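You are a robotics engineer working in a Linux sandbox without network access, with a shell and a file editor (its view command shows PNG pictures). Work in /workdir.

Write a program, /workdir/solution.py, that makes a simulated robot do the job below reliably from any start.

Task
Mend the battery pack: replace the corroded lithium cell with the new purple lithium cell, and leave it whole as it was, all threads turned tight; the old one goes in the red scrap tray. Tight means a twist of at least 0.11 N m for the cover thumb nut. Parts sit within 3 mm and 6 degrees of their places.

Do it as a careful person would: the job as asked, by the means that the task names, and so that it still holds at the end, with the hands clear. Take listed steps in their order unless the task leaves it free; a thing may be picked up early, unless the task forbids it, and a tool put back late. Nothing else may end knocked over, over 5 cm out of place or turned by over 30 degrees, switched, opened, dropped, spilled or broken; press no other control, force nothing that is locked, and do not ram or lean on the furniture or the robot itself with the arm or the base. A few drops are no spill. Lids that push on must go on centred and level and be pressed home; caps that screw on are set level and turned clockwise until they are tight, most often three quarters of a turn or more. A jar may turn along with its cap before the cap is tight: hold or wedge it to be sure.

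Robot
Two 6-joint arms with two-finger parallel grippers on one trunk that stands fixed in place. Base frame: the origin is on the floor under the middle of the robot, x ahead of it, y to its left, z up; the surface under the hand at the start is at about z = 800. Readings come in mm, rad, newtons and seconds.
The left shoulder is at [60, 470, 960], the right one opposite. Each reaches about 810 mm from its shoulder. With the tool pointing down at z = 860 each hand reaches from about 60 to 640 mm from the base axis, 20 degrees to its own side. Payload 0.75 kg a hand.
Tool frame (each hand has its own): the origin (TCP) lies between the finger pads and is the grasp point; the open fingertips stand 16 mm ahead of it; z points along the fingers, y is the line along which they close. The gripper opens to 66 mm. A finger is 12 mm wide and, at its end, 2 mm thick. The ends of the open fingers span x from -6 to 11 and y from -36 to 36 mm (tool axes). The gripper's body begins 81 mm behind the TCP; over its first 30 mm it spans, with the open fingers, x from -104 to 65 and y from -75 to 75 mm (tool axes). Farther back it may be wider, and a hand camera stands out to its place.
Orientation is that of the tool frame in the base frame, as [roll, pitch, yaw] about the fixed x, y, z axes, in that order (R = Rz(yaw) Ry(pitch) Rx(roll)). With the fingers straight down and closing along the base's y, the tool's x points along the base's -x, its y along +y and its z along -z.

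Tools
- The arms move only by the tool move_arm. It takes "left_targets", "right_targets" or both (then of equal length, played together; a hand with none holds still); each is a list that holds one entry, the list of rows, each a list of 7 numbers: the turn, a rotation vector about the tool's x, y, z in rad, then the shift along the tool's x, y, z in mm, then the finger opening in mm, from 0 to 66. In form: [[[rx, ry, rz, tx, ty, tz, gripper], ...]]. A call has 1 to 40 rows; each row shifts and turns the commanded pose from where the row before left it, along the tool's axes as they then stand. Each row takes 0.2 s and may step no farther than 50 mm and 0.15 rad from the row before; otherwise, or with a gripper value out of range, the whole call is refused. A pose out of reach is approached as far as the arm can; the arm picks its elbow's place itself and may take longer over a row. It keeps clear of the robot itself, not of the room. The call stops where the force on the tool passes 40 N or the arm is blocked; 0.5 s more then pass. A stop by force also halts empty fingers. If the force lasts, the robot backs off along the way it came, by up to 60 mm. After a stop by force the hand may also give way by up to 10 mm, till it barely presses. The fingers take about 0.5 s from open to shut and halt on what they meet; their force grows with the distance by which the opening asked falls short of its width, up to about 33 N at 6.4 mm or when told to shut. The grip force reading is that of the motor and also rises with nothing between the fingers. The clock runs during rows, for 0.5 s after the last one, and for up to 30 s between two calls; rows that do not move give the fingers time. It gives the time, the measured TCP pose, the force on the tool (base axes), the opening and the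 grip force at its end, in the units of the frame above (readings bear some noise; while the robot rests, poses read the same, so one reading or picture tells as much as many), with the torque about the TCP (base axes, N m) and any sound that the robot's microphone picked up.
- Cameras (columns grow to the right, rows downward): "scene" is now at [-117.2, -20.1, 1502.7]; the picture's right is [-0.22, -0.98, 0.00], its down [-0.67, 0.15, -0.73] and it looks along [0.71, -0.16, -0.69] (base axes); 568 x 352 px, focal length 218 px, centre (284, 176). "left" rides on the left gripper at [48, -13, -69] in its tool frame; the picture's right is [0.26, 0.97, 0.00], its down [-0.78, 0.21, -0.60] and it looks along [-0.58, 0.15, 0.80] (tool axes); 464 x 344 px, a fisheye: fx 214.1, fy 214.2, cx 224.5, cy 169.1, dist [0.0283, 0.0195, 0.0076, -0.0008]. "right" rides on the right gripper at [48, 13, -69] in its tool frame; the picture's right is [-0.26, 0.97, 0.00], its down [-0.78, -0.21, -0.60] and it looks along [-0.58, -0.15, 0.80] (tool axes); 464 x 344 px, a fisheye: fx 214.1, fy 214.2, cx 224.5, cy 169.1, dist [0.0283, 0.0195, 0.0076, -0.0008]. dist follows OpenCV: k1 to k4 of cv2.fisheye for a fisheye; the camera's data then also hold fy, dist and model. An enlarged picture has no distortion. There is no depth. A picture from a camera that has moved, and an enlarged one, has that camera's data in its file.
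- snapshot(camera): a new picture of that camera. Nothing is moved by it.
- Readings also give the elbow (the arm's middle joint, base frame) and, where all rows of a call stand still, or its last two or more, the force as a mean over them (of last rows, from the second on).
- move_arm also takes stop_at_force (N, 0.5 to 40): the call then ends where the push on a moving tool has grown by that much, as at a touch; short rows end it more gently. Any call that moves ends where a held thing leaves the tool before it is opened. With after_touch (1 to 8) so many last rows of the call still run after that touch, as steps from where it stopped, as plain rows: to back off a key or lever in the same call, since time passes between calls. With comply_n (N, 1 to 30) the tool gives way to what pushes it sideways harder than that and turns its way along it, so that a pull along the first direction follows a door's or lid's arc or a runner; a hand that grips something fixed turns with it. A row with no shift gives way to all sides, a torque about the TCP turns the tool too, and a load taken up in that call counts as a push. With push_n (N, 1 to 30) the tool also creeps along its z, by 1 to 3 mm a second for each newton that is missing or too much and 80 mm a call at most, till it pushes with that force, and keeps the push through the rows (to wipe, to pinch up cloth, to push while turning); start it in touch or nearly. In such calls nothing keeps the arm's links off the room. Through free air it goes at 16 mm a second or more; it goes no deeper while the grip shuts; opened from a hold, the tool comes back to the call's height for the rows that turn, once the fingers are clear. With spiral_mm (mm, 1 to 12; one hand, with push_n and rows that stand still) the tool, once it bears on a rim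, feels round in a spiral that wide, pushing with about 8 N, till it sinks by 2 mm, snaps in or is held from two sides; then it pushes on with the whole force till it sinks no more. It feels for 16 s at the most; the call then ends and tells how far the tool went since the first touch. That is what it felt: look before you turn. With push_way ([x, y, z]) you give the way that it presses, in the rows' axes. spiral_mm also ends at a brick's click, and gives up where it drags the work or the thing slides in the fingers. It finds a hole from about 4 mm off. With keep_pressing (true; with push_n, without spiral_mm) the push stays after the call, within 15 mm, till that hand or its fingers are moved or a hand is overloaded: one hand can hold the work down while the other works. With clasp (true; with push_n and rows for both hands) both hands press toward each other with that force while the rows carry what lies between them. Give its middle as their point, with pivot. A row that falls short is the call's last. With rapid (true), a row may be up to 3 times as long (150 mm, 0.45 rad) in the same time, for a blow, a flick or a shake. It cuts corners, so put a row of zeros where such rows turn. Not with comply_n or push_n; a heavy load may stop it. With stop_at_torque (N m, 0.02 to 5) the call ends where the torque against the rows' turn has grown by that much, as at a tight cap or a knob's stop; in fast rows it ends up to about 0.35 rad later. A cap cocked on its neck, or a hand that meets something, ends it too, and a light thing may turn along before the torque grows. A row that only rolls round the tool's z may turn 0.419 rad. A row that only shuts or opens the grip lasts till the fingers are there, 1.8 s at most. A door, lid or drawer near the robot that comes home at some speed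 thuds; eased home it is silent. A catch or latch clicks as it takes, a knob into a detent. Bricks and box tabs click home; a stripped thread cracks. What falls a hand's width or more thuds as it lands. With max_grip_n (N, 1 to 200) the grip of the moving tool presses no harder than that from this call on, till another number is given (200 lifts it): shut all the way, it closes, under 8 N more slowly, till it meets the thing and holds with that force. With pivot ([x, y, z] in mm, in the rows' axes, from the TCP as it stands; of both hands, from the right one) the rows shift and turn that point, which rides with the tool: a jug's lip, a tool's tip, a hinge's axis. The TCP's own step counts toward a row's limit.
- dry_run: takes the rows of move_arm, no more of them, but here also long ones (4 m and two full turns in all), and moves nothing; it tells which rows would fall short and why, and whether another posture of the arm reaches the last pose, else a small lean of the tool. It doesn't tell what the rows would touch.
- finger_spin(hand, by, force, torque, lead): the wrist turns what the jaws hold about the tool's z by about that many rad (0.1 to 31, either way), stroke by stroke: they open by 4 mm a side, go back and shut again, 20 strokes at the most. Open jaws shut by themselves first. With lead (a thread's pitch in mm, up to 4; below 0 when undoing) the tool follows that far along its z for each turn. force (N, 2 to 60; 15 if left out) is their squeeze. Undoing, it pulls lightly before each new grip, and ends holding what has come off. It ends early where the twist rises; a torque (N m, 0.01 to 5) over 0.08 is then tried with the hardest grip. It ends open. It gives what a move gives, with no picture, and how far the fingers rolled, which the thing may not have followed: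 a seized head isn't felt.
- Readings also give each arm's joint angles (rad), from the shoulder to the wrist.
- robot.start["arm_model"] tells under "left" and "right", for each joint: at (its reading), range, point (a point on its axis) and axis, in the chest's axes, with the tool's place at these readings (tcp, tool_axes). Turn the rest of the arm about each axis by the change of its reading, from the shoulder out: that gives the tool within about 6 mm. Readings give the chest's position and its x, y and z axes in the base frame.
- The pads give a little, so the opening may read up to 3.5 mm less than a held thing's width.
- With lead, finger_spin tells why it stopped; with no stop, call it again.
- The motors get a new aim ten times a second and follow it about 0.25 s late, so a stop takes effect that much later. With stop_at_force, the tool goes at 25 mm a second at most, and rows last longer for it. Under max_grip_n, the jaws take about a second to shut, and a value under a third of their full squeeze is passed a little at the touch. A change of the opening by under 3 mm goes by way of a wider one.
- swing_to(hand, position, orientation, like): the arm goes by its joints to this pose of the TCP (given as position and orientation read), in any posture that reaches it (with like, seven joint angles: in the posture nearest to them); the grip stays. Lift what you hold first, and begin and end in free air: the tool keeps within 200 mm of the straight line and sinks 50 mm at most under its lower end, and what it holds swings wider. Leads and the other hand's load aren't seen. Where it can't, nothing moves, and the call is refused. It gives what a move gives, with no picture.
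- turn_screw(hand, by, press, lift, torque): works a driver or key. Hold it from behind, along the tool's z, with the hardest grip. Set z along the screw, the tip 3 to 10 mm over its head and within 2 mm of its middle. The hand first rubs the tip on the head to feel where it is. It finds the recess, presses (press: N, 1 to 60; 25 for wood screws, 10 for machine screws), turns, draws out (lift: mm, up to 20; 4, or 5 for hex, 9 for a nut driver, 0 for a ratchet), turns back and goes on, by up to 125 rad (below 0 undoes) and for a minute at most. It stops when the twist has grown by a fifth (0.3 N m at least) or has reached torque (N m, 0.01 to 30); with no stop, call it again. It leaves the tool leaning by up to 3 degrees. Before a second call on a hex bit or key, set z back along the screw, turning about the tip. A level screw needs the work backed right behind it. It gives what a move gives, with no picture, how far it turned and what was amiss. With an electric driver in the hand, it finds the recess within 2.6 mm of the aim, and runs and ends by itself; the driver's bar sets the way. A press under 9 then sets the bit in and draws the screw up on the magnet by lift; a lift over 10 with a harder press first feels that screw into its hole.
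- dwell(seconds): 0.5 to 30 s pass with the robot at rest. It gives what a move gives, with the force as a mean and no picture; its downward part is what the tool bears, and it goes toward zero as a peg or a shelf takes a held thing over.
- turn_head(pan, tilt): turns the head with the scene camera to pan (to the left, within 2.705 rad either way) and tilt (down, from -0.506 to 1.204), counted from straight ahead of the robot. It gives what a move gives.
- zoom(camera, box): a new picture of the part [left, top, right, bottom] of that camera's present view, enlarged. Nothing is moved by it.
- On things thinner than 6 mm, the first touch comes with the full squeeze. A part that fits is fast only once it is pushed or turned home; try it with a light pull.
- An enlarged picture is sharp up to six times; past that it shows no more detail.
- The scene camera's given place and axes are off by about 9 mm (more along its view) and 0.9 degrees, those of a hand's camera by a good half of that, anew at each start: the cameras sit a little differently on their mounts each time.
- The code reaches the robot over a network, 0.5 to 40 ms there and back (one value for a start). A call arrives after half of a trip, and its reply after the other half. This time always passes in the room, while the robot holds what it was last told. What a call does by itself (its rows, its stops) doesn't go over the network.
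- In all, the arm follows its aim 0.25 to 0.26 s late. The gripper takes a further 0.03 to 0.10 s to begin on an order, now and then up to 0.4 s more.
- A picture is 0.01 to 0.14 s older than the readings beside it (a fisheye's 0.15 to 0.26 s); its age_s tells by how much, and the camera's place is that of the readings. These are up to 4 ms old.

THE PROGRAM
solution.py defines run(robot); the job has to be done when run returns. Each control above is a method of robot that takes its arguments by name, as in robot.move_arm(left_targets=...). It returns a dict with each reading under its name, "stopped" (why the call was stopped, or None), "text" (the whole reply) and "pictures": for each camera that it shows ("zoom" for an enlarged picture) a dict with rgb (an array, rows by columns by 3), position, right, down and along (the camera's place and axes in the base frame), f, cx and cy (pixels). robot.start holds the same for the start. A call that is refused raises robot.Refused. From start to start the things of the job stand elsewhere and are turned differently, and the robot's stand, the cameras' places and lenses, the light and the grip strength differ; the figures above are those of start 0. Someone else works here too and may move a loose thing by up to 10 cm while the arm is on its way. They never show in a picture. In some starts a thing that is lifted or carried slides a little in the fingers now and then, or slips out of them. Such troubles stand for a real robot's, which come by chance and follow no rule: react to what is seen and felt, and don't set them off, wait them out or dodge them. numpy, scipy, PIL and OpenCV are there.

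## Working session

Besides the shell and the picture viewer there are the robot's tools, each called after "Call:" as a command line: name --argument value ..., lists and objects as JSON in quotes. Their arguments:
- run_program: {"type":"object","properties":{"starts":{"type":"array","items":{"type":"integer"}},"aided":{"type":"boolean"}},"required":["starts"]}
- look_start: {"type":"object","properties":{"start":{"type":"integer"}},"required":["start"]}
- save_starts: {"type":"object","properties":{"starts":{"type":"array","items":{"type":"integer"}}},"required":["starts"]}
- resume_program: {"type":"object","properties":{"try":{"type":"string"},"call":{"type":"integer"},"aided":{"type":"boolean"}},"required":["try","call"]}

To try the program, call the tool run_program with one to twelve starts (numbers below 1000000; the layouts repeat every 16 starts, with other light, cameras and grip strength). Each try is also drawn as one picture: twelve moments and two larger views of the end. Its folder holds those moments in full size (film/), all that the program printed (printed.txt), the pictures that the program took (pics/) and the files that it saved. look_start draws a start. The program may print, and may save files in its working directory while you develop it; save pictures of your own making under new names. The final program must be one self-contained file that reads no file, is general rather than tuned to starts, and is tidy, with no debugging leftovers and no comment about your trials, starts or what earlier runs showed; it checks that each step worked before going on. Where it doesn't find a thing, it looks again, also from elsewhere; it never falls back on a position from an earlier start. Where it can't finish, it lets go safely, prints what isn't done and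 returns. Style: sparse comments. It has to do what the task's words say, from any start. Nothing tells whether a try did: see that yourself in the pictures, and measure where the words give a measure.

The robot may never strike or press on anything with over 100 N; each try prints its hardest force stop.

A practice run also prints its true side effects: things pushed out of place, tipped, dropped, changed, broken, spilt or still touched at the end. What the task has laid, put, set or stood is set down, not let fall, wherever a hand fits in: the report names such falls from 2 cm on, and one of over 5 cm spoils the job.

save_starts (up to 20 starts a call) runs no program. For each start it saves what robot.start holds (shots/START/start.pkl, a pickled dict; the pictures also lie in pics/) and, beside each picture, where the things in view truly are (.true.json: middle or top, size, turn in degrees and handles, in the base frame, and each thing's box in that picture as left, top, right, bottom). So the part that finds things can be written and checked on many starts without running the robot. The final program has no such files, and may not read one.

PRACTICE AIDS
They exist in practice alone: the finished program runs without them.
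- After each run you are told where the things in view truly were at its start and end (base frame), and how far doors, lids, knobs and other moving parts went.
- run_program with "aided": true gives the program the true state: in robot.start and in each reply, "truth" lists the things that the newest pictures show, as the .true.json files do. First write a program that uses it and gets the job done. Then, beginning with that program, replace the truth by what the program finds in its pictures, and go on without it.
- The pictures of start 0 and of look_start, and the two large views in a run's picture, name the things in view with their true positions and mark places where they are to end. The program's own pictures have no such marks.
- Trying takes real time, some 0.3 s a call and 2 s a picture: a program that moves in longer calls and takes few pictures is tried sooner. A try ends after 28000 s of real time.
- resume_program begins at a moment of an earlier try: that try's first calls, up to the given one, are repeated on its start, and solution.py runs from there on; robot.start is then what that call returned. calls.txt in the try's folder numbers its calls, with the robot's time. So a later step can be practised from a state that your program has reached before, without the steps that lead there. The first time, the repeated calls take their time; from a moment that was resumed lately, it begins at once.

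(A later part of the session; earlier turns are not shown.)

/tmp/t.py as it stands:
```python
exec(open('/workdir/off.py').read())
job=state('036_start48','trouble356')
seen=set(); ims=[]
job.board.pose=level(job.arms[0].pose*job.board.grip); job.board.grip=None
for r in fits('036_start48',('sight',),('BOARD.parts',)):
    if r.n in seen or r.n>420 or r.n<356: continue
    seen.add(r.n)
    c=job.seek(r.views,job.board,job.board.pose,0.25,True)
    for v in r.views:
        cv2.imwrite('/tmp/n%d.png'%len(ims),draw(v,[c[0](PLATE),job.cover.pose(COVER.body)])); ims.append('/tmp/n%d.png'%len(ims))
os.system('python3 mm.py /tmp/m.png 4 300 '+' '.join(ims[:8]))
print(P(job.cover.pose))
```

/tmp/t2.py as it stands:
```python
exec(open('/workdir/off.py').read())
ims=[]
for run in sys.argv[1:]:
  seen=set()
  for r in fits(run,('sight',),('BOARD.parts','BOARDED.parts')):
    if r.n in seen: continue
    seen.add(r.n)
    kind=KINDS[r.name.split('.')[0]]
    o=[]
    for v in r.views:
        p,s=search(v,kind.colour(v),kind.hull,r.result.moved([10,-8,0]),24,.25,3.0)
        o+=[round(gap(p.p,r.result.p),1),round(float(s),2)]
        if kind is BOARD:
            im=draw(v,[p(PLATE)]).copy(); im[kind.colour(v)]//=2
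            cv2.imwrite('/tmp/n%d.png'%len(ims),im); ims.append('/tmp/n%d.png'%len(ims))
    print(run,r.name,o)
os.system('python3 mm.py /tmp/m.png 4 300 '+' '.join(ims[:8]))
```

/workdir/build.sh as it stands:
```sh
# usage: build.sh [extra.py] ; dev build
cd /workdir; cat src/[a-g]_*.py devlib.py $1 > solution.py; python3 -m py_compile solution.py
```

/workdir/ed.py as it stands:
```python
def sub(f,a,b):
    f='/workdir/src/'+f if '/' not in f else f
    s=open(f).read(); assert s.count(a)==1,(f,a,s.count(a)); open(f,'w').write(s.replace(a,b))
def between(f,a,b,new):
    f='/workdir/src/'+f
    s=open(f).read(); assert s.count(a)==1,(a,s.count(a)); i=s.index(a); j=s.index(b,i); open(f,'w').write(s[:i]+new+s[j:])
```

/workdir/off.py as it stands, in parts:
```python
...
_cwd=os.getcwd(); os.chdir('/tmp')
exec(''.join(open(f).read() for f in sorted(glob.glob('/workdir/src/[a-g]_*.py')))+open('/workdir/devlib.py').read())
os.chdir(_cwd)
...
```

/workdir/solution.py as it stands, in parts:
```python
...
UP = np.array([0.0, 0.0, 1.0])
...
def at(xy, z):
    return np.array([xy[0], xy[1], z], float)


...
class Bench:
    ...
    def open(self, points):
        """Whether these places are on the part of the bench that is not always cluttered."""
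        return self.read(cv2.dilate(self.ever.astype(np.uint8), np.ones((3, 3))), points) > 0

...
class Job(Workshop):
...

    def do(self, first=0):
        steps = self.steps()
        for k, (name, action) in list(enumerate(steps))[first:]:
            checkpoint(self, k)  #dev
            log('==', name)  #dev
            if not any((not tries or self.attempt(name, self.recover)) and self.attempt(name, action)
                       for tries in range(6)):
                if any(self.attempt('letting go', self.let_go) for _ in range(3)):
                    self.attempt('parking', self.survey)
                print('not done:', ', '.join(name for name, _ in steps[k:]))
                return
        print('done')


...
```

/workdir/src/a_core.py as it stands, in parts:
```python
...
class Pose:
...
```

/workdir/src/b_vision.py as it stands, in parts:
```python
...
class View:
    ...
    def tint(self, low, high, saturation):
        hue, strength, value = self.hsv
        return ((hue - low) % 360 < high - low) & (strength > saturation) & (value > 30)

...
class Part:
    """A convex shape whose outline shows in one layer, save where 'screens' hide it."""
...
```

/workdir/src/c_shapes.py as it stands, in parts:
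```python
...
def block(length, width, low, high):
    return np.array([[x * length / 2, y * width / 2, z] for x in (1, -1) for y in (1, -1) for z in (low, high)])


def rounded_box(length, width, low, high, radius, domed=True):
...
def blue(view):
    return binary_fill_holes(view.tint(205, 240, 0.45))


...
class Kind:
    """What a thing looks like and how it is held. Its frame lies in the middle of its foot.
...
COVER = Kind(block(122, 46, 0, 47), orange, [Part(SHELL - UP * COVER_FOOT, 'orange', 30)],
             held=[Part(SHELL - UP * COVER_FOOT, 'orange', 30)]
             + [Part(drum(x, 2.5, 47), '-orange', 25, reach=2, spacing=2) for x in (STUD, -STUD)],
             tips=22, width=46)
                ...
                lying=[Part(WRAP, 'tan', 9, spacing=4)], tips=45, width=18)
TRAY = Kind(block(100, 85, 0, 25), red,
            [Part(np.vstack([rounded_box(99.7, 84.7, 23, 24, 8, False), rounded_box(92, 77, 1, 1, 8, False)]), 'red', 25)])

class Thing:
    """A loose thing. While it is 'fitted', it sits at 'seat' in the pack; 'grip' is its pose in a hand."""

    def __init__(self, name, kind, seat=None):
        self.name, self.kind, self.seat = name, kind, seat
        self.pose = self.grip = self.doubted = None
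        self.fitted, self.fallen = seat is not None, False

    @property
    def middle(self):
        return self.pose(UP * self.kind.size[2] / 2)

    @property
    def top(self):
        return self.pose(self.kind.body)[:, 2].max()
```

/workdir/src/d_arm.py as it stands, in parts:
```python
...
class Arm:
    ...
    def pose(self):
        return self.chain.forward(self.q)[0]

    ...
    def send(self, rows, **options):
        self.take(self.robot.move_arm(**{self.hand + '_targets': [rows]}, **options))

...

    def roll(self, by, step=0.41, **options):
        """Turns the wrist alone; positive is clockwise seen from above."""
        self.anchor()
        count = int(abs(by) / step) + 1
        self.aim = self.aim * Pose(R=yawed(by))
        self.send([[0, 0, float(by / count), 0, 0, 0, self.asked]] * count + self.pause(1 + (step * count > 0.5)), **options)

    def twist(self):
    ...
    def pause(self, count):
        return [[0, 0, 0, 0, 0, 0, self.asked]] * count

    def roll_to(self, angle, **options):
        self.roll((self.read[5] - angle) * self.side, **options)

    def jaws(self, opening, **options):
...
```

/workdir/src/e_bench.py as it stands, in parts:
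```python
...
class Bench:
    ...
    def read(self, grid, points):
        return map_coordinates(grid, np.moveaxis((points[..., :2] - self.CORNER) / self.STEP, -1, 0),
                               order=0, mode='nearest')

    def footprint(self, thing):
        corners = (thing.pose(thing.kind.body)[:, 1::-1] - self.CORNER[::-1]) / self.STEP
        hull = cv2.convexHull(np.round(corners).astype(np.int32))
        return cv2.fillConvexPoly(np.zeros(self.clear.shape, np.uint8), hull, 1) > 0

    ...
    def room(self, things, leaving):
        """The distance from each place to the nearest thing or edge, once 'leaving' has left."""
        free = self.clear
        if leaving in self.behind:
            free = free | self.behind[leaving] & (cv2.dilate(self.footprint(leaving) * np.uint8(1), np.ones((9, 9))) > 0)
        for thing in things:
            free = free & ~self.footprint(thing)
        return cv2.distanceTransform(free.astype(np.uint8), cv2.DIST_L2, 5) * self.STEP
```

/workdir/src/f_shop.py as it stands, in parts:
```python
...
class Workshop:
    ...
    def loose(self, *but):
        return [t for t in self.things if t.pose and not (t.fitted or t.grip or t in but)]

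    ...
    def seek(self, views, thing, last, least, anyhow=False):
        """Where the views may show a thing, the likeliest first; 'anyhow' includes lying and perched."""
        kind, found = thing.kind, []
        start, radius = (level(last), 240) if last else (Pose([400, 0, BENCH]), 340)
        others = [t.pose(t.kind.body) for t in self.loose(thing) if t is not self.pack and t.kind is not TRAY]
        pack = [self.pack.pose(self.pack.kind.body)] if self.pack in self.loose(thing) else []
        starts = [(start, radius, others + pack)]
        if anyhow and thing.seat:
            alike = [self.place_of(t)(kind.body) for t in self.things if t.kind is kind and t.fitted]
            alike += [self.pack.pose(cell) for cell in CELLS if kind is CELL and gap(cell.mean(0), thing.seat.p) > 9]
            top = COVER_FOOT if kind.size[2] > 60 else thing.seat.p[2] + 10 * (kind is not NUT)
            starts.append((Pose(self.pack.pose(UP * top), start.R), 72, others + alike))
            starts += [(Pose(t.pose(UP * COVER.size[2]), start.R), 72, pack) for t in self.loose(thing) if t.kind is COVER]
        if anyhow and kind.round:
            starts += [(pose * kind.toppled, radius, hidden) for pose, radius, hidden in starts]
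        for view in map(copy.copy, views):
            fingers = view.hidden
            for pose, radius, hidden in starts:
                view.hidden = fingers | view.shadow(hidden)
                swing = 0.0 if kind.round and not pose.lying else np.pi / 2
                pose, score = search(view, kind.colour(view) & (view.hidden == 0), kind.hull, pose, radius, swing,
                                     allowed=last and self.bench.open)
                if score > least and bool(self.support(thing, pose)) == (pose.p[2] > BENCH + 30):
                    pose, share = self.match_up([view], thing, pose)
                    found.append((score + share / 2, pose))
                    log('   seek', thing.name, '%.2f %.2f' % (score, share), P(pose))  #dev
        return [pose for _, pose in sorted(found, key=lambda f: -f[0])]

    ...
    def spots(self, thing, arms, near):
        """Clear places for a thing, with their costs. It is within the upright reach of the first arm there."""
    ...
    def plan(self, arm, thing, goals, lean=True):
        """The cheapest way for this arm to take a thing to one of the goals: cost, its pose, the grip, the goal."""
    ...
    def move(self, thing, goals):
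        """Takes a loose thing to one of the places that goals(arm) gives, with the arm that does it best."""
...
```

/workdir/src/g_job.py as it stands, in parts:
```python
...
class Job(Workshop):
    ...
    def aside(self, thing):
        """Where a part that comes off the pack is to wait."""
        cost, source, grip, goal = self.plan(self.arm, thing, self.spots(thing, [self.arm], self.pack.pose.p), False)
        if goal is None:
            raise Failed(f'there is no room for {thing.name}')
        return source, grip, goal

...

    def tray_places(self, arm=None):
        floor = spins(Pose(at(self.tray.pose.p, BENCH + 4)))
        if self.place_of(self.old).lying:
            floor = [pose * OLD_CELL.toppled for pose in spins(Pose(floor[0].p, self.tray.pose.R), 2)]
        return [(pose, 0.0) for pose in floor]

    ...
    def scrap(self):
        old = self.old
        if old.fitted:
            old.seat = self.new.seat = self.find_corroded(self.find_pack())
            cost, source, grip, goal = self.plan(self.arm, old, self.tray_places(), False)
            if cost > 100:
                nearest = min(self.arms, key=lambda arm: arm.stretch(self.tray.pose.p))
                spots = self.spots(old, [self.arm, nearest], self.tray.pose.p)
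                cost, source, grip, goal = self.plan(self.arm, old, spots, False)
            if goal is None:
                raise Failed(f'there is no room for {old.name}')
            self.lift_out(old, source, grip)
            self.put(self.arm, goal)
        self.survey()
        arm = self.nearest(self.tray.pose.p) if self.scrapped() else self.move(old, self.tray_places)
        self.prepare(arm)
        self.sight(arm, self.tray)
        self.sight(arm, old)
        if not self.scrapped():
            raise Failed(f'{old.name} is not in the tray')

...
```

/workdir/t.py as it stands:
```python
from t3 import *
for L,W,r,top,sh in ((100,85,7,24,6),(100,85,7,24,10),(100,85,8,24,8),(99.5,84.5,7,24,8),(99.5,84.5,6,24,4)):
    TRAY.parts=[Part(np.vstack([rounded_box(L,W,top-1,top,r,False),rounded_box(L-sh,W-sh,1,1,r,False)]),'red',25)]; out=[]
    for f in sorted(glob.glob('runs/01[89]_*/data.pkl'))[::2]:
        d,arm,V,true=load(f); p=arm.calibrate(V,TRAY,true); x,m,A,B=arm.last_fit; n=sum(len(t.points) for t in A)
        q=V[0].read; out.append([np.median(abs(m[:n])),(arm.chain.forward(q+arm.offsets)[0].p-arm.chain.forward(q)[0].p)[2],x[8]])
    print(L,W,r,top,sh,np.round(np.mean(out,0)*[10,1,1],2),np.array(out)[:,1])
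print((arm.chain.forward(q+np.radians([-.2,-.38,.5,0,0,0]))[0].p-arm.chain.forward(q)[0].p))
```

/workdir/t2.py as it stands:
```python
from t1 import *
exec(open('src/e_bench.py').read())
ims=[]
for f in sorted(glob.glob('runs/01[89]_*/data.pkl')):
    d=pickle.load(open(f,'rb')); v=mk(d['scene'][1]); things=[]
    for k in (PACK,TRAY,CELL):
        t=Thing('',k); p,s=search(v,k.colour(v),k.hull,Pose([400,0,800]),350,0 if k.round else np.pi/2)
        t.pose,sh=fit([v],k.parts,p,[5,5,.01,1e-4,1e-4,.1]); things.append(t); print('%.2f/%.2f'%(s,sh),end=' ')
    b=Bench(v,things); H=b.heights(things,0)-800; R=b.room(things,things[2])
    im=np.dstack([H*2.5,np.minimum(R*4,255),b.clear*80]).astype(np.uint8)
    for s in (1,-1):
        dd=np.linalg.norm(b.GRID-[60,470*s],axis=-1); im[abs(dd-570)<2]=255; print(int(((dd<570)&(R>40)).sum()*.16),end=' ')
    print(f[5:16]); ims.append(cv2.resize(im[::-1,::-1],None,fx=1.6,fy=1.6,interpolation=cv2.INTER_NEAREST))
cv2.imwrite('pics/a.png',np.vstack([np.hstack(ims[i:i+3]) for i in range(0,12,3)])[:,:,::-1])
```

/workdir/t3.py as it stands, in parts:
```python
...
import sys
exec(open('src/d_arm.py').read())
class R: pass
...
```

View /tmp/m.png

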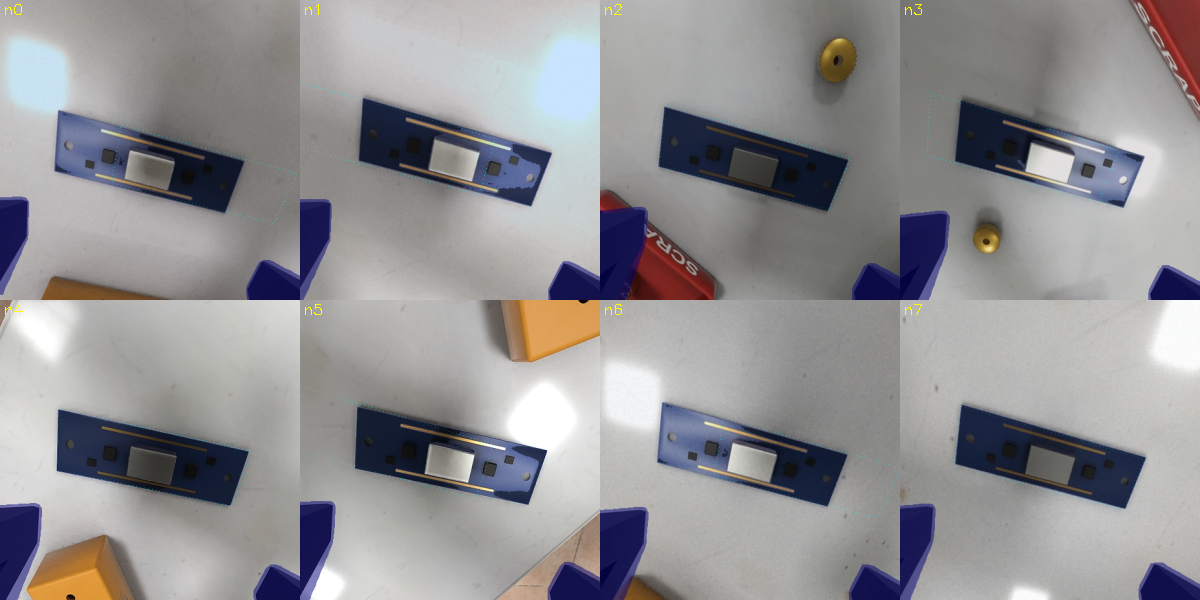

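```bash
cd /workdir && python3 - <<'E'
from ed import *
sub('c_shapes.py','''    return binary_fill_holes(view.tint(205, 240, 0.45))
''','''    return binary_fill_holes(view.tint(205, 240, 0.3))
''')
E
python3 /tmp/t2.py 032_start41 032_start43 031_start35 031_start42 031_start37 031_start38 031_start39 031_start45 031_start46 031_start47 030_start32 030_start33 | grep "BOARD\.\|BOARDED" | awk '{printf "%s %s%s%s%s | ", substr($2,1,7),$3,$4,$5,$6} NR%3==0{print ""}'; python3 /tmp/t.py >/dev/null
```

```text
BOARDED [1.4,0.97,1.4,0.62] | BOARD.p [2.2,0.93,1.4,1.0] | BOARDED [1.4,0.97,2.2,0.56] | 
BOARDED [1.4,0.92,14.7,0.57] | BOARD.p [1.4,1.0,34.0,0.54] | BOARDED [1.4,0.9,20.6,0.54] | 
BOARDED [1.4,0.91,13.6,0.63] | BOARD.p [1.4,1.0,1.4,0.87] | BOARDED [1.4,0.93,13.6,0.6] | 
BOARDED [1.4,0.91,13.6,0.55] | BOARD.p [1.4,0.69,1.4,1.0] | BOARDED [1.4,0.93,16.0,0.57] | 
BOARDED [1.4,0.79,1.4,0.57] | BOARD.p [1.4,0.99,1.4,1.0] | BOARDED [2.2,0.89,1.4,0.61] | 
BOARDED [1.4,0.9,1.4,0.79] | BOARD.p [1.4,1.0,1.4,1.0] | BOARDED [1.4,0.94,1.4,0.79] | 
BOARDED [1.4,0.92,16.0,0.54] | BOARD.p [2.2,0.78,1.4,1.0] | BOARDED [1.4,0.94,16.0,0.55] | 
BOARDED [1.4,0.92,2.2,0.92] | BOARD.p [1.4,1.0,1.4,0.99] | BOARDED [1.4,0.92,2.2,0.9] | 
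BOARDED [1.4,0.9,13.1,0.62] | BOARD.p [2.2,0.59,1.4,1.0] | BOARDED [1.4,0.87,12.8,0.64] | 
BOARDED [1.4,0.91,1.4,0.93] | BOARD.p [1.4,1.0,32.2,0.56] | BOARDED [2.2,0.85,1.4,0.93] | 
BOARDED [1.4,0.9,19.4,0.59] | BOARD.p [2.2,0.72,1.4,1.0] | BOARDED [2.2,0.86,16.0,0.59] | 
BOARDED [2.2,0.83,1.4,0.9] | BOARD.p [1.4,1.0,1.4,0.84] | BOARDED [1.4,0.77,1.4,0.91] | 
```

View /tmp/m.png

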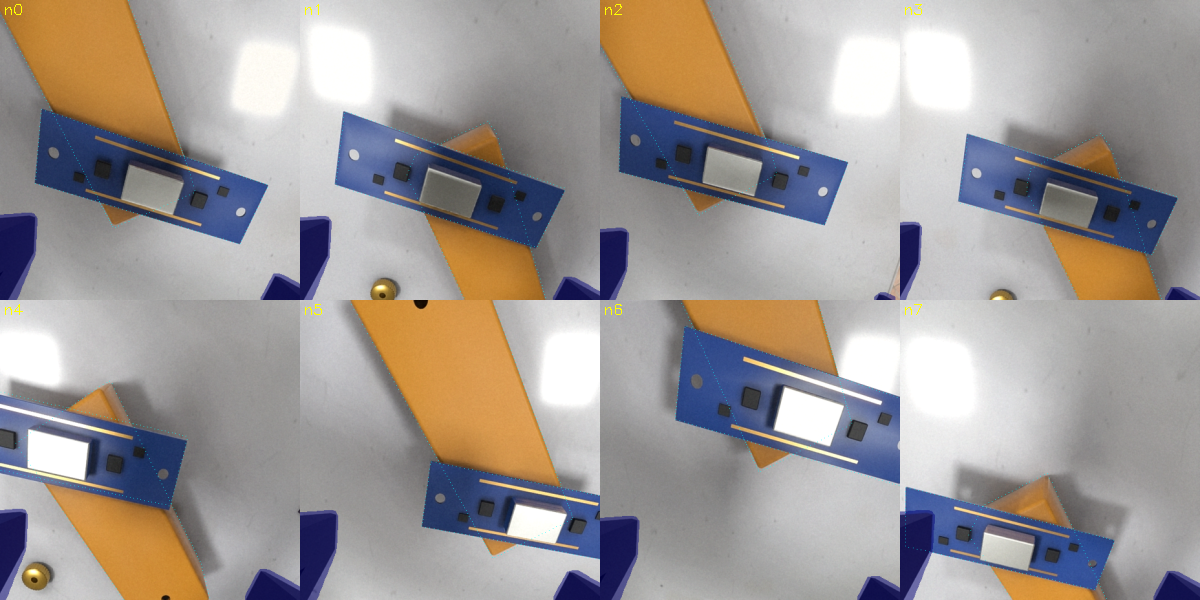

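```bash
cd /workdir && cat > final.py <<'E'
# writes the final program: the sources without their development lines
import glob,re,sys
text=''.join(l for f in sorted(glob.glob('/workdir/src/[a-g]_*.py')) for l in open(f) if not l.rstrip().endswith('#dev'))
text=text.replace('def do(self, first=0):','def do(self):').replace('in list(enumerate(steps))[first:]:','in enumerate(steps):')
open(sys.argv[1] if sys.argv[1:] else '/workdir/solution.py','w').write(text)
compile(text,'s','exec')
for k,l in enumerate(text.split('\n')):
    if len(l)>120: print('long',k+1,l.strip()[:60])
import ast,collections,builtins
tree=ast.parse(text)
words=collections.Counter(re.findall(r'\w+',text))
for n in ast.walk(tree):
    name=getattr(n,'name',None) or (isinstance(n,ast.Name) and isinstance(n.ctx,ast.Store) and n.id) or (isinstance(n,ast.Attribute) and isinstance(n.ctx,ast.Store) and n.attr) or (isinstance(n,ast.arg) and n.arg)
    if name and words[name]<2: print('once',name)
for f in ast.walk(tree):
    if isinstance(f,ast.FunctionDef):
        st={n.id for n in ast.walk(f) if isinstance(n,ast.Name) and isinstance(n.ctx,ast.Store)}|{a.arg for a in f.args.args}
        ld={n.id for n in ast.walk(f) if isinstance(n,ast.Name) and isinstance(n.ctx,ast.Load)}
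        if st-ld-{'_','self'}: print('unused in',f.name,st-ld-{'_','self'})
defined={n.id for n in ast.walk(tree) if isinstance(n,ast.Name) and isinstance(n.ctx,ast.Store)}|{getattr(n,'name',None) for n in ast.walk(tree)}|{n.arg for n in ast.walk(tree) if isinstance(n,ast.arg)}|{n.asname for n in ast.walk(tree) if isinstance(n,ast.alias)}|set(dir(builtins))
print('undefined',{n.id for n in ast.walk(tree) if isinstance(n,ast.Name)}-defined, text.count('\n'),'lines')
E
python3 final.py /tmp/final.py
```

```text
long 491 [Part(np.vstack([rounded_box(99.7, 84.7, 23, 24, 8, False), 
long 705 self.send([[0, 0, float(by / count), 0, 0, 0, self.asked]] *
long 841 free = free | self.behind[leaving] & (cv2.dilate(self.footpr
long 947 starts += [(Pose(t.pose(UP * COVER.size[2]), start.R), 72, p
once numpy
once __call__
once __mul__
unused in aside {'cost'}
unused in tray_places {'arm'}
undefined set() 1734 lines
```

```bash
cd /workdir && python3 - <<'E'
from ed import *
between('c_shapes.py','TRAY = Kind(','\n\nclass Thing','''BASIN = np.vstack([rounded_box(99.7, 84.7, 23, 24, 8, False), rounded_box(92, 77, 1, 1, 8, False)])
TRAY = Kind(block(100, 85, 0, 25), red, [Part(BASIN, 'red', 25)])
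''')
sub('d_arm.py','''        self.send([[0, 0, float(by / count), 0, 0, 0, self.asked]] * count + self.pause(1 + (step * count > 0.5)), **options)
''','''        self.send([[0, 0, float(by / count), 0, 0, 0, self.asked]] * count + self.pause(min(count, 2)))
''')
sub('d_arm.py','def roll(self, by, step=0.41, **options):','def roll(self, by):')
sub('d_arm.py','count = int(abs(by) / step) + 1\n        self.aim','count = int(abs(by) / 0.41) + 1\n        self.aim')
sub('d_arm.py','''    def roll_to(self, angle, **options):
        self.roll((self.read[5] - angle) * self.side, **options)
''','''    def roll_to(self, angle):
        self.roll((self.read[5] - angle) * self.side)
''')
sub('e_bench.py','''            free = free | self.behind[leaving] & (cv2.dilate(self.footprint(leaving) * np.uint8(1), np.ones((9, 9))) > 0)
''','''            close = cv2.dilate(self.footprint(leaving).astype(np.uint8), np.ones((9, 9))) > 0
            free = free | self.behind[leaving] & close
''')
sub('f_shop.py','''            starts += [(Pose(t.pose(UP * COVER.size[2]), start.R), 72, pack) for t in self.loose(thing) if t.kind is COVER]
''','''            starts += [(Pose(at(t.pose.p, t.top), start.R), 72, pack) for t in self.loose(thing) if t.kind is COVER]
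''')
sub('g_job.py','cost, source, grip, goal = self.plan(self.arm, thing, self.spots(','_, source, grip, goal = self.plan(self.arm, thing, self.spots(')
sub('g_job.py','def tray_places(self, arm=None):','def tray_places(self):')
sub('g_job.py','self.move(old, self.tray_places)','self.move(old, lambda _: self.tray_places())')
E
grep -n "options" src/*.py; grep -n "stop_at\|push_n\|max_grip" src/*.py
```

```text
src/d_arm.py:97:    def send(self, rows, **options):
src/d_arm.py:98:        self.take(self.robot.move_arm(**{self.hand + '_targets': [rows]}, **options))
src/d_arm.py:107:    def follow(self, orders, **options):
src/d_arm.py:119:            self.send(rows[first:first + 40], **options)
src/d_arm.py:134:    def go(self, line, **options):
src/d_arm.py:141:        self.follow([self.order(q, way) for q, way in zip(path[1:], ways)], **options)
src/d_arm.py:143:    def glide(self, goal, step=25.0, **options):
src/d_arm.py:145:        self.go(self.line(self.joints(goal) if isinstance(goal, Pose) else goal, step)[1:], **options)
src/d_arm.py:147:    def lift(self, by, step=25.0, **options):
src/d_arm.py:149:        self.go([(self.pose.moved(UP * z), self.q[5]) for z in heights], **options)
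src/d_arm.py:214:    def jaws(self, opening, **options):
src/d_arm.py:216:        self.send(self.pause(1), **options)
```

```bash
cd /workdir && sed -i 's/, \*\*options//' src/d_arm.py && python3 final.py /tmp/final.py && sh build.sh && cp -r src old/src_037
```

```text
once numpy
once __call__
once __mul__
undefined set() 1735 lines
```

Call:
run_program --starts '[72,49,51,53]' --aided false

```text
start 72: the program ran to its end; ended at 663 s after 572 calls; force stops 0; side effects: none; picture: runs/037_start72/film.png
truly, at the start (base frame, mm): battery case middle [369.0, 48.0, 849.0], turned -110.0 degrees; purple lithium cell middle [462.0, 64.0, 832.0], turned 10.0 degrees; orange battery cover middle [369.0, 48.0, 865.0], turned -110.0 degrees; cover thumb nut middle [384.0, 92.0, 894.0], turned -110.0 degrees; cover thumb nut middle [353.0, 3.0, 894.0], turned -110.0 degrees; red scrap tray top [310.0, -165.0, 804.0], turned -90.0 degrees; red scrap tray middle [310.0, -165.0, 812.0], turned -90.0 degrees; steel parts dish middle [570.0, -100.0, 821.0], turned -90.0 degrees; parts scale tare button middle [524.0, 75.0, 819.0], slid to -0.0 (shut 0.0, open 2.0); purple spare board middle [495.0, 295.0, 804.0], turned -113.0 degrees; parts scale middle [610.0, 130.0, 809.0], turned -90.0 degrees; pliers middle [581.0, 229.0, 807.0], turned 2.0 degrees
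truly, at the end (base frame, mm): battery case middle [364.0, 50.0, 849.0], turned -111.0 degrees; purple lithium cell middle [372.0, 73.0, 838.0], turned -111.0 degrees; purple lithium cell middle [462.0, 64.0, 832.0], turned 10.0 degrees; purple lithium cell middle [356.0, 28.0, 838.0], turned -110.0 degrees; blue contact board middle [339.0, 374.0, 807.0], turned 29.0 degrees; orange battery cover middle [347.0, 269.0, 823.0], turned 29.0 degrees; cover thumb nut middle [287.0, 160.0, 805.0], turned 122.0 degrees; cover thumb nut middle [395.0, 200.0, 805.0], turned 111.0 degrees; corroded lithium cell middle [270.0, -60.0, 832.0], turned -69.0 degrees; red scrap tray top [310.0, -165.0, 804.0], turned -90.0 degrees; red scrap tray middle [310.0, -165.0, 812.0], turned -90.0 degrees; purple spare board middle [495.0, 295.0, 804.0], turned -113.0 degrees; wing nut middle [508.0, 535.0, 807.0], turned -50.0 degrees; silver rechargeable cell middle [540.0, 330.0, 807.0], turned 169.0 degrees; circuit board with a cold joint middle [550.0, 470.0, 806.0], turned -84.0 degrees; large washer middle [503.0, 575.0, 801.0], turned -10.0 degrees
truly, parts that move: parts scale tare button slides from 0 (shut) to 2 (open) mm: -0 at the start, -0 to -0 on the way, -0 at the end; charger spring contact slides from 0 (shut) to 4 (open) mm: -0 at the start, -0 to -0 on the way, -0 at the end
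taking off the contact board: the fingers did not close on the contact board
putting the corroded cell in the scrap tray: the hand camera did not show what was expected
putting the corroded cell in the scrap tray: the hand camera did not show what was expected
putting the corroded cell in the scrap tray: the hand camera did not show what was expected
putting the corroded cell in the scrap tray: the hand camera did not show what was expected
putting the corroded cell in the scrap tray: the hand camera did not show what was expected
putting the corroded cell in the scrap tray: the hand camera did not show what was expected
not done: putting the corroded cell in the scrap tray, putting in the new cell, putting back the contact board, putting back the cover, tightening thumb nut 1, tightening thumb nut 2, trying thumb nut 1 again, putting the pack back in its place

start 49: the program ran to its end; ended at 1242 s after 1126 calls; force stops 0; side effects: none; picture: runs/037_start49/film.png
truly, at the start (base frame, mm): battery case middle [414.0, 64.0, 849.0], turned -45.0 degrees; purple lithium cell middle [510.0, -42.0, 832.0], turned 21.0 degrees; orange battery cover middle [414.0, 64.0, 865.0], turned -45.0 degrees; cover thumb nut middle [381.0, 98.0, 894.0], turned -45.0 degrees; red scrap tray top [410.0, -65.0, 804.0], turned -90.0 degrees; red scrap tray middle [410.0, -65.0, 812.0], turned -90.0 degrees; parts scale tare button middle [624.0, 175.0, 819.0], slid to -0.0 (shut 0.0, open 2.0); steel parts dish middle [670.0, 0.0, 821.0], turned -90.0 degrees; purple spare board middle [595.0, 395.0, 804.0], turned -113.0 degrees
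truly, at the end (base frame, mm): battery case middle [413.0, 68.0, 849.0], turned -47.0 degrees; orange battery cover middle [413.0, 67.0, 865.0], turned -47.0 degrees; cover thumb nut middle [381.0, 102.0, 894.0], turned 110.0 degrees; cover thumb nut middle [445.0, 33.0, 894.0], turned -83.0 degrees; corroded lithium cell middle [409.0, -66.0, 836.0], turned -48.0 degrees; red scrap tray top [411.0, -66.0, 804.0], turned -90.0 degrees; purple spare board middle [595.0, 395.0, 804.0], turned -113.0 degrees
truly, parts that move: parts scale tare button slides from 0 (shut) to 2 (open) mm: -0 at the start, -0 to -0 on the way, -0 at the end; top drawer unit drawer slides from 0 (shut) to 455 (open) mm: 0 at the start, 0 to 0 on the way, 0 at the end; charger spring contact slides from 0 (shut) to 4 (open) mm: -0 at the start, -0 to -0 on the way, -0 at the end
putting back the contact board: the contact board is not where it was
done

start 51: the program ran to its end; ended at 602 s after 534 calls; force stops 0; side effects: pack cell is still touched; picture: runs/037_start51/film.png
truly, at the start (base frame, mm): battery case middle [480.0, 101.0, 849.0], turned -71.0 degrees; purple lithium cell middle [485.0, -22.0, 832.0], turned 144.0 degrees; orange battery cover middle [480.0, 101.0, 865.0], turned -71.0 degrees; cover thumb nut middle [465.0, 145.0, 894.0], turned -71.0 degrees; cover thumb nut middle [494.0, 56.0, 894.0], turned -71.0 degrees; red scrap tray top [348.0, -66.0, 804.0], turned 33.0 degrees; red scrap tray middle [348.0, -66.0, 812.0], turned 33.0 degrees; purple spare board middle [545.0, 345.0, 804.0], turned -113.0 degrees; steel parts dish middle [620.0, -50.0, 821.0], turned -90.0 degrees; parts scale tare button middle [574.0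, 125.0, 819.0], slid to -0.0 (shut 0.0, open 2.0); pliers middle [631.0, 278.0, 807.0], turned 2.0 degrees; silver rechargeable cell middle [590.0, 380.0, 807.0], turned 169.0 degrees; blue rechargeable cell middle [620.0, 380.0, 807.0], turned 174.0 degrees; parts scale middle [660.0, 180.0, 809.0], turned -90.0 degrees; green rechargeable cell middle [650.0, 380.0, 807.0], turned 180.0 degrees
truly, at the end (base frame, mm): battery case middle [415.0, 160.0, 849.0], turned -72.0 degrees; purple lithium cell middle [408.0, 183.0, 838.0], turned -74.0 degrees; purple lithium cell middle [315.0, 119.0, 837.0], turned 163.0 degrees; purple lithium cell middle [421.0, 137.0, 838.0], turned -73.0 degrees; orange battery cover middle [413.0, 392.0, 823.0], turned -30.0 degrees; cover thumb nut middle [372.0, 306.0, 805.0], turned 179.0 degrees; cover thumb nut middle [328.0, 57.0, 805.0], turned 158.0 degrees; corroded lithium cell middle [348.0, -68.0, 836.0], turned -65.0 degrees; red scrap tray top [349.0, -68.0, 804.0], turned 34.0 degrees; red scrap tray middle [349.0, -68.0, 812.0], turned 34.0 degrees; purple spare board middle [545.0, 345.0, 804.0], turned -113.0 degrees; pliers middle [631.0, 278.0, 807.0], turned 2.0 degrees; steel parts dish middle [620.0, -50.0, 821.0], turned -90.0 degrees; parts scale middle [660.0, 180.0, 809.0], turned -90.0 degrees; silver rechargeable cell middle [590.0, 380.0, 807.0], turned 169.0 degrees; blue rechargeable cell middle [620.0, 380.0, 807.0], turned 174.0 degrees
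truly, parts that move: parts scale tare button slides from 0 (shut) to 2 (open) mm: -0 at the start, -0 to -0 on the way, -0 at the end; charger spring contact slides from 0 (shut) to 4 (open) mm: -0 at the start, -0 to -0 on the way, -0 at the end; top drawer unit drawer slides from 0 (shut) to 455 (open) mm: 0 at the start, 0 to 0 on the way, 0 at the end
putting in the new cell: a place is out of reach
putting in the new cell: a place is out of reach
putting in the new cell: a place is out of reach
putting in the new cell: a place is out of reach
putting in the new cell: a place is out of reach
putting in the new cell: a place is out of reach
letting go: a place is out of reach
letting go: a place is out of reach
letting go: a place is out of reach
not done: putting in the new cell, putting back the contact board, putting back the cover, tightening thumb nut 1, tightening thumb nut 2, trying thumb nut 1 again, putting the pack back in its place

start 53: the program ran to its end; ended at 1157 s after 910 calls; force stops 0; side effects: none; picture: runs/037_start53/film.png
truly, at the start (base frame, mm): battery case middle [410.0, 46.0, 849.0], turned -123.0 degrees; purple lithium cell middle [432.0, -180.0, 832.0], turned -22.0 degrees; orange battery cover middle [410.0, 46.0, 865.0], turned -123.0 degrees; cover thumb nut middle [435.0, 85.0, 894.0], turned -123.0 degrees; cover thumb nut middle [384.0, 6.0, 894.0], turned -123.0 degrees; red scrap tray top [320.0, -90.0, 804.0], turned 86.0 degrees; red scrap tray middle [320.0, -90.0, 812.0], turned 86.0 degrees; steel parts dish middle [570.0, -100.0, 821.0], turned -90.0 degrees; parts scale tare button middle [524.0, 75.0, 819.0], slid to -0.0 (shut 0.0, open 2.0); purple spare board middle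 [495.0, 295.0, 804.0], turned -113.0 degrees; pliers middle [581.0, 229.0, 807.0], turned 2.0 degrees; parts scale middle [610.0, 130.0, 809.0], turned -90.0 degrees; silver rechargeable cell middle [540.0, 330.0, 807.0], turned 169.0 degrees
truly, at the end (base frame, mm): battery case middle [354.0, 75.0, 849.0], turned -124.0 degrees; purple lithium cell middle [368.0, 95.0, 839.0], turned -124.0 degrees; purple lithium cell middle [432.0, -180.0, 832.0], turned -22.0 degrees; purple lithium cell middle [341.0, 55.0, 838.0], turned -124.0 degrees; blue contact board middle [353.0, 77.0, 885.0], turned -124.0 degrees; orange battery cover middle [443.0, 218.0, 823.0], turned -74.0 degrees; cover thumb nut middle [279.0, 169.0, 805.0], turned 115.0 degrees; cover thumb nut middle [341.0, 226.0, 805.0], turned 113.0 degrees; corroded lithium cell middle [354.0, 75.0, 838.0], turned -124.0 degrees; red scrap tray top [320.0, -90.0, 804.0], turned 86.0 degrees; purple spare board middle [495.0, 295.0, 804.0], turned -113.0 degrees; wing nut middle [508.0, 535.0, 807.0], turned -50.0 degrees; silver rechargeable cell middle [540.0, 330.0, 807.0], turned 169.0 degrees; large washer middle [503.0, 575.0, 801.0], turned -10.0 degrees; circuit board with a cold joint middle [550.0, 470.0, 806.0], turned -84.0 degrees; red scrap tray middle [320.0, -90.0, 812.0], turned 86.0 degrees
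truly, parts that move: parts scale tare button slides from 0 (shut) to 2 (open) mm: -0 at the start, -0 to -0 on the way, -0 at the end; top drawer unit drawer slides from 0 (shut) to 455 (open) mm: 0 at the start, 0 to 0 on the way, 0 at the end; charger spring contact slides from 0 (shut) to 4 (open) mm: -0 at the start, -0 to -0 on the way, -0 at the end
taking off the cover: the cover left the fingers
taking off the contact board: the pack was not found
taking off the contact board: the pack was not found
taking off the contact board: the pack was not found
taking off the contact board: the pack was not found
taking off the contact board: the pack was not found
taking off the contact board: the pack was not found
not done: taking off the contact board, putting the corroded cell in the scrap tray, putting in the new cell, putting back the contact board, putting back the cover, tightening thumb nut 1, tightening thumb nut 2, trying thumb nut 1 again, putting the pack back in its place
```

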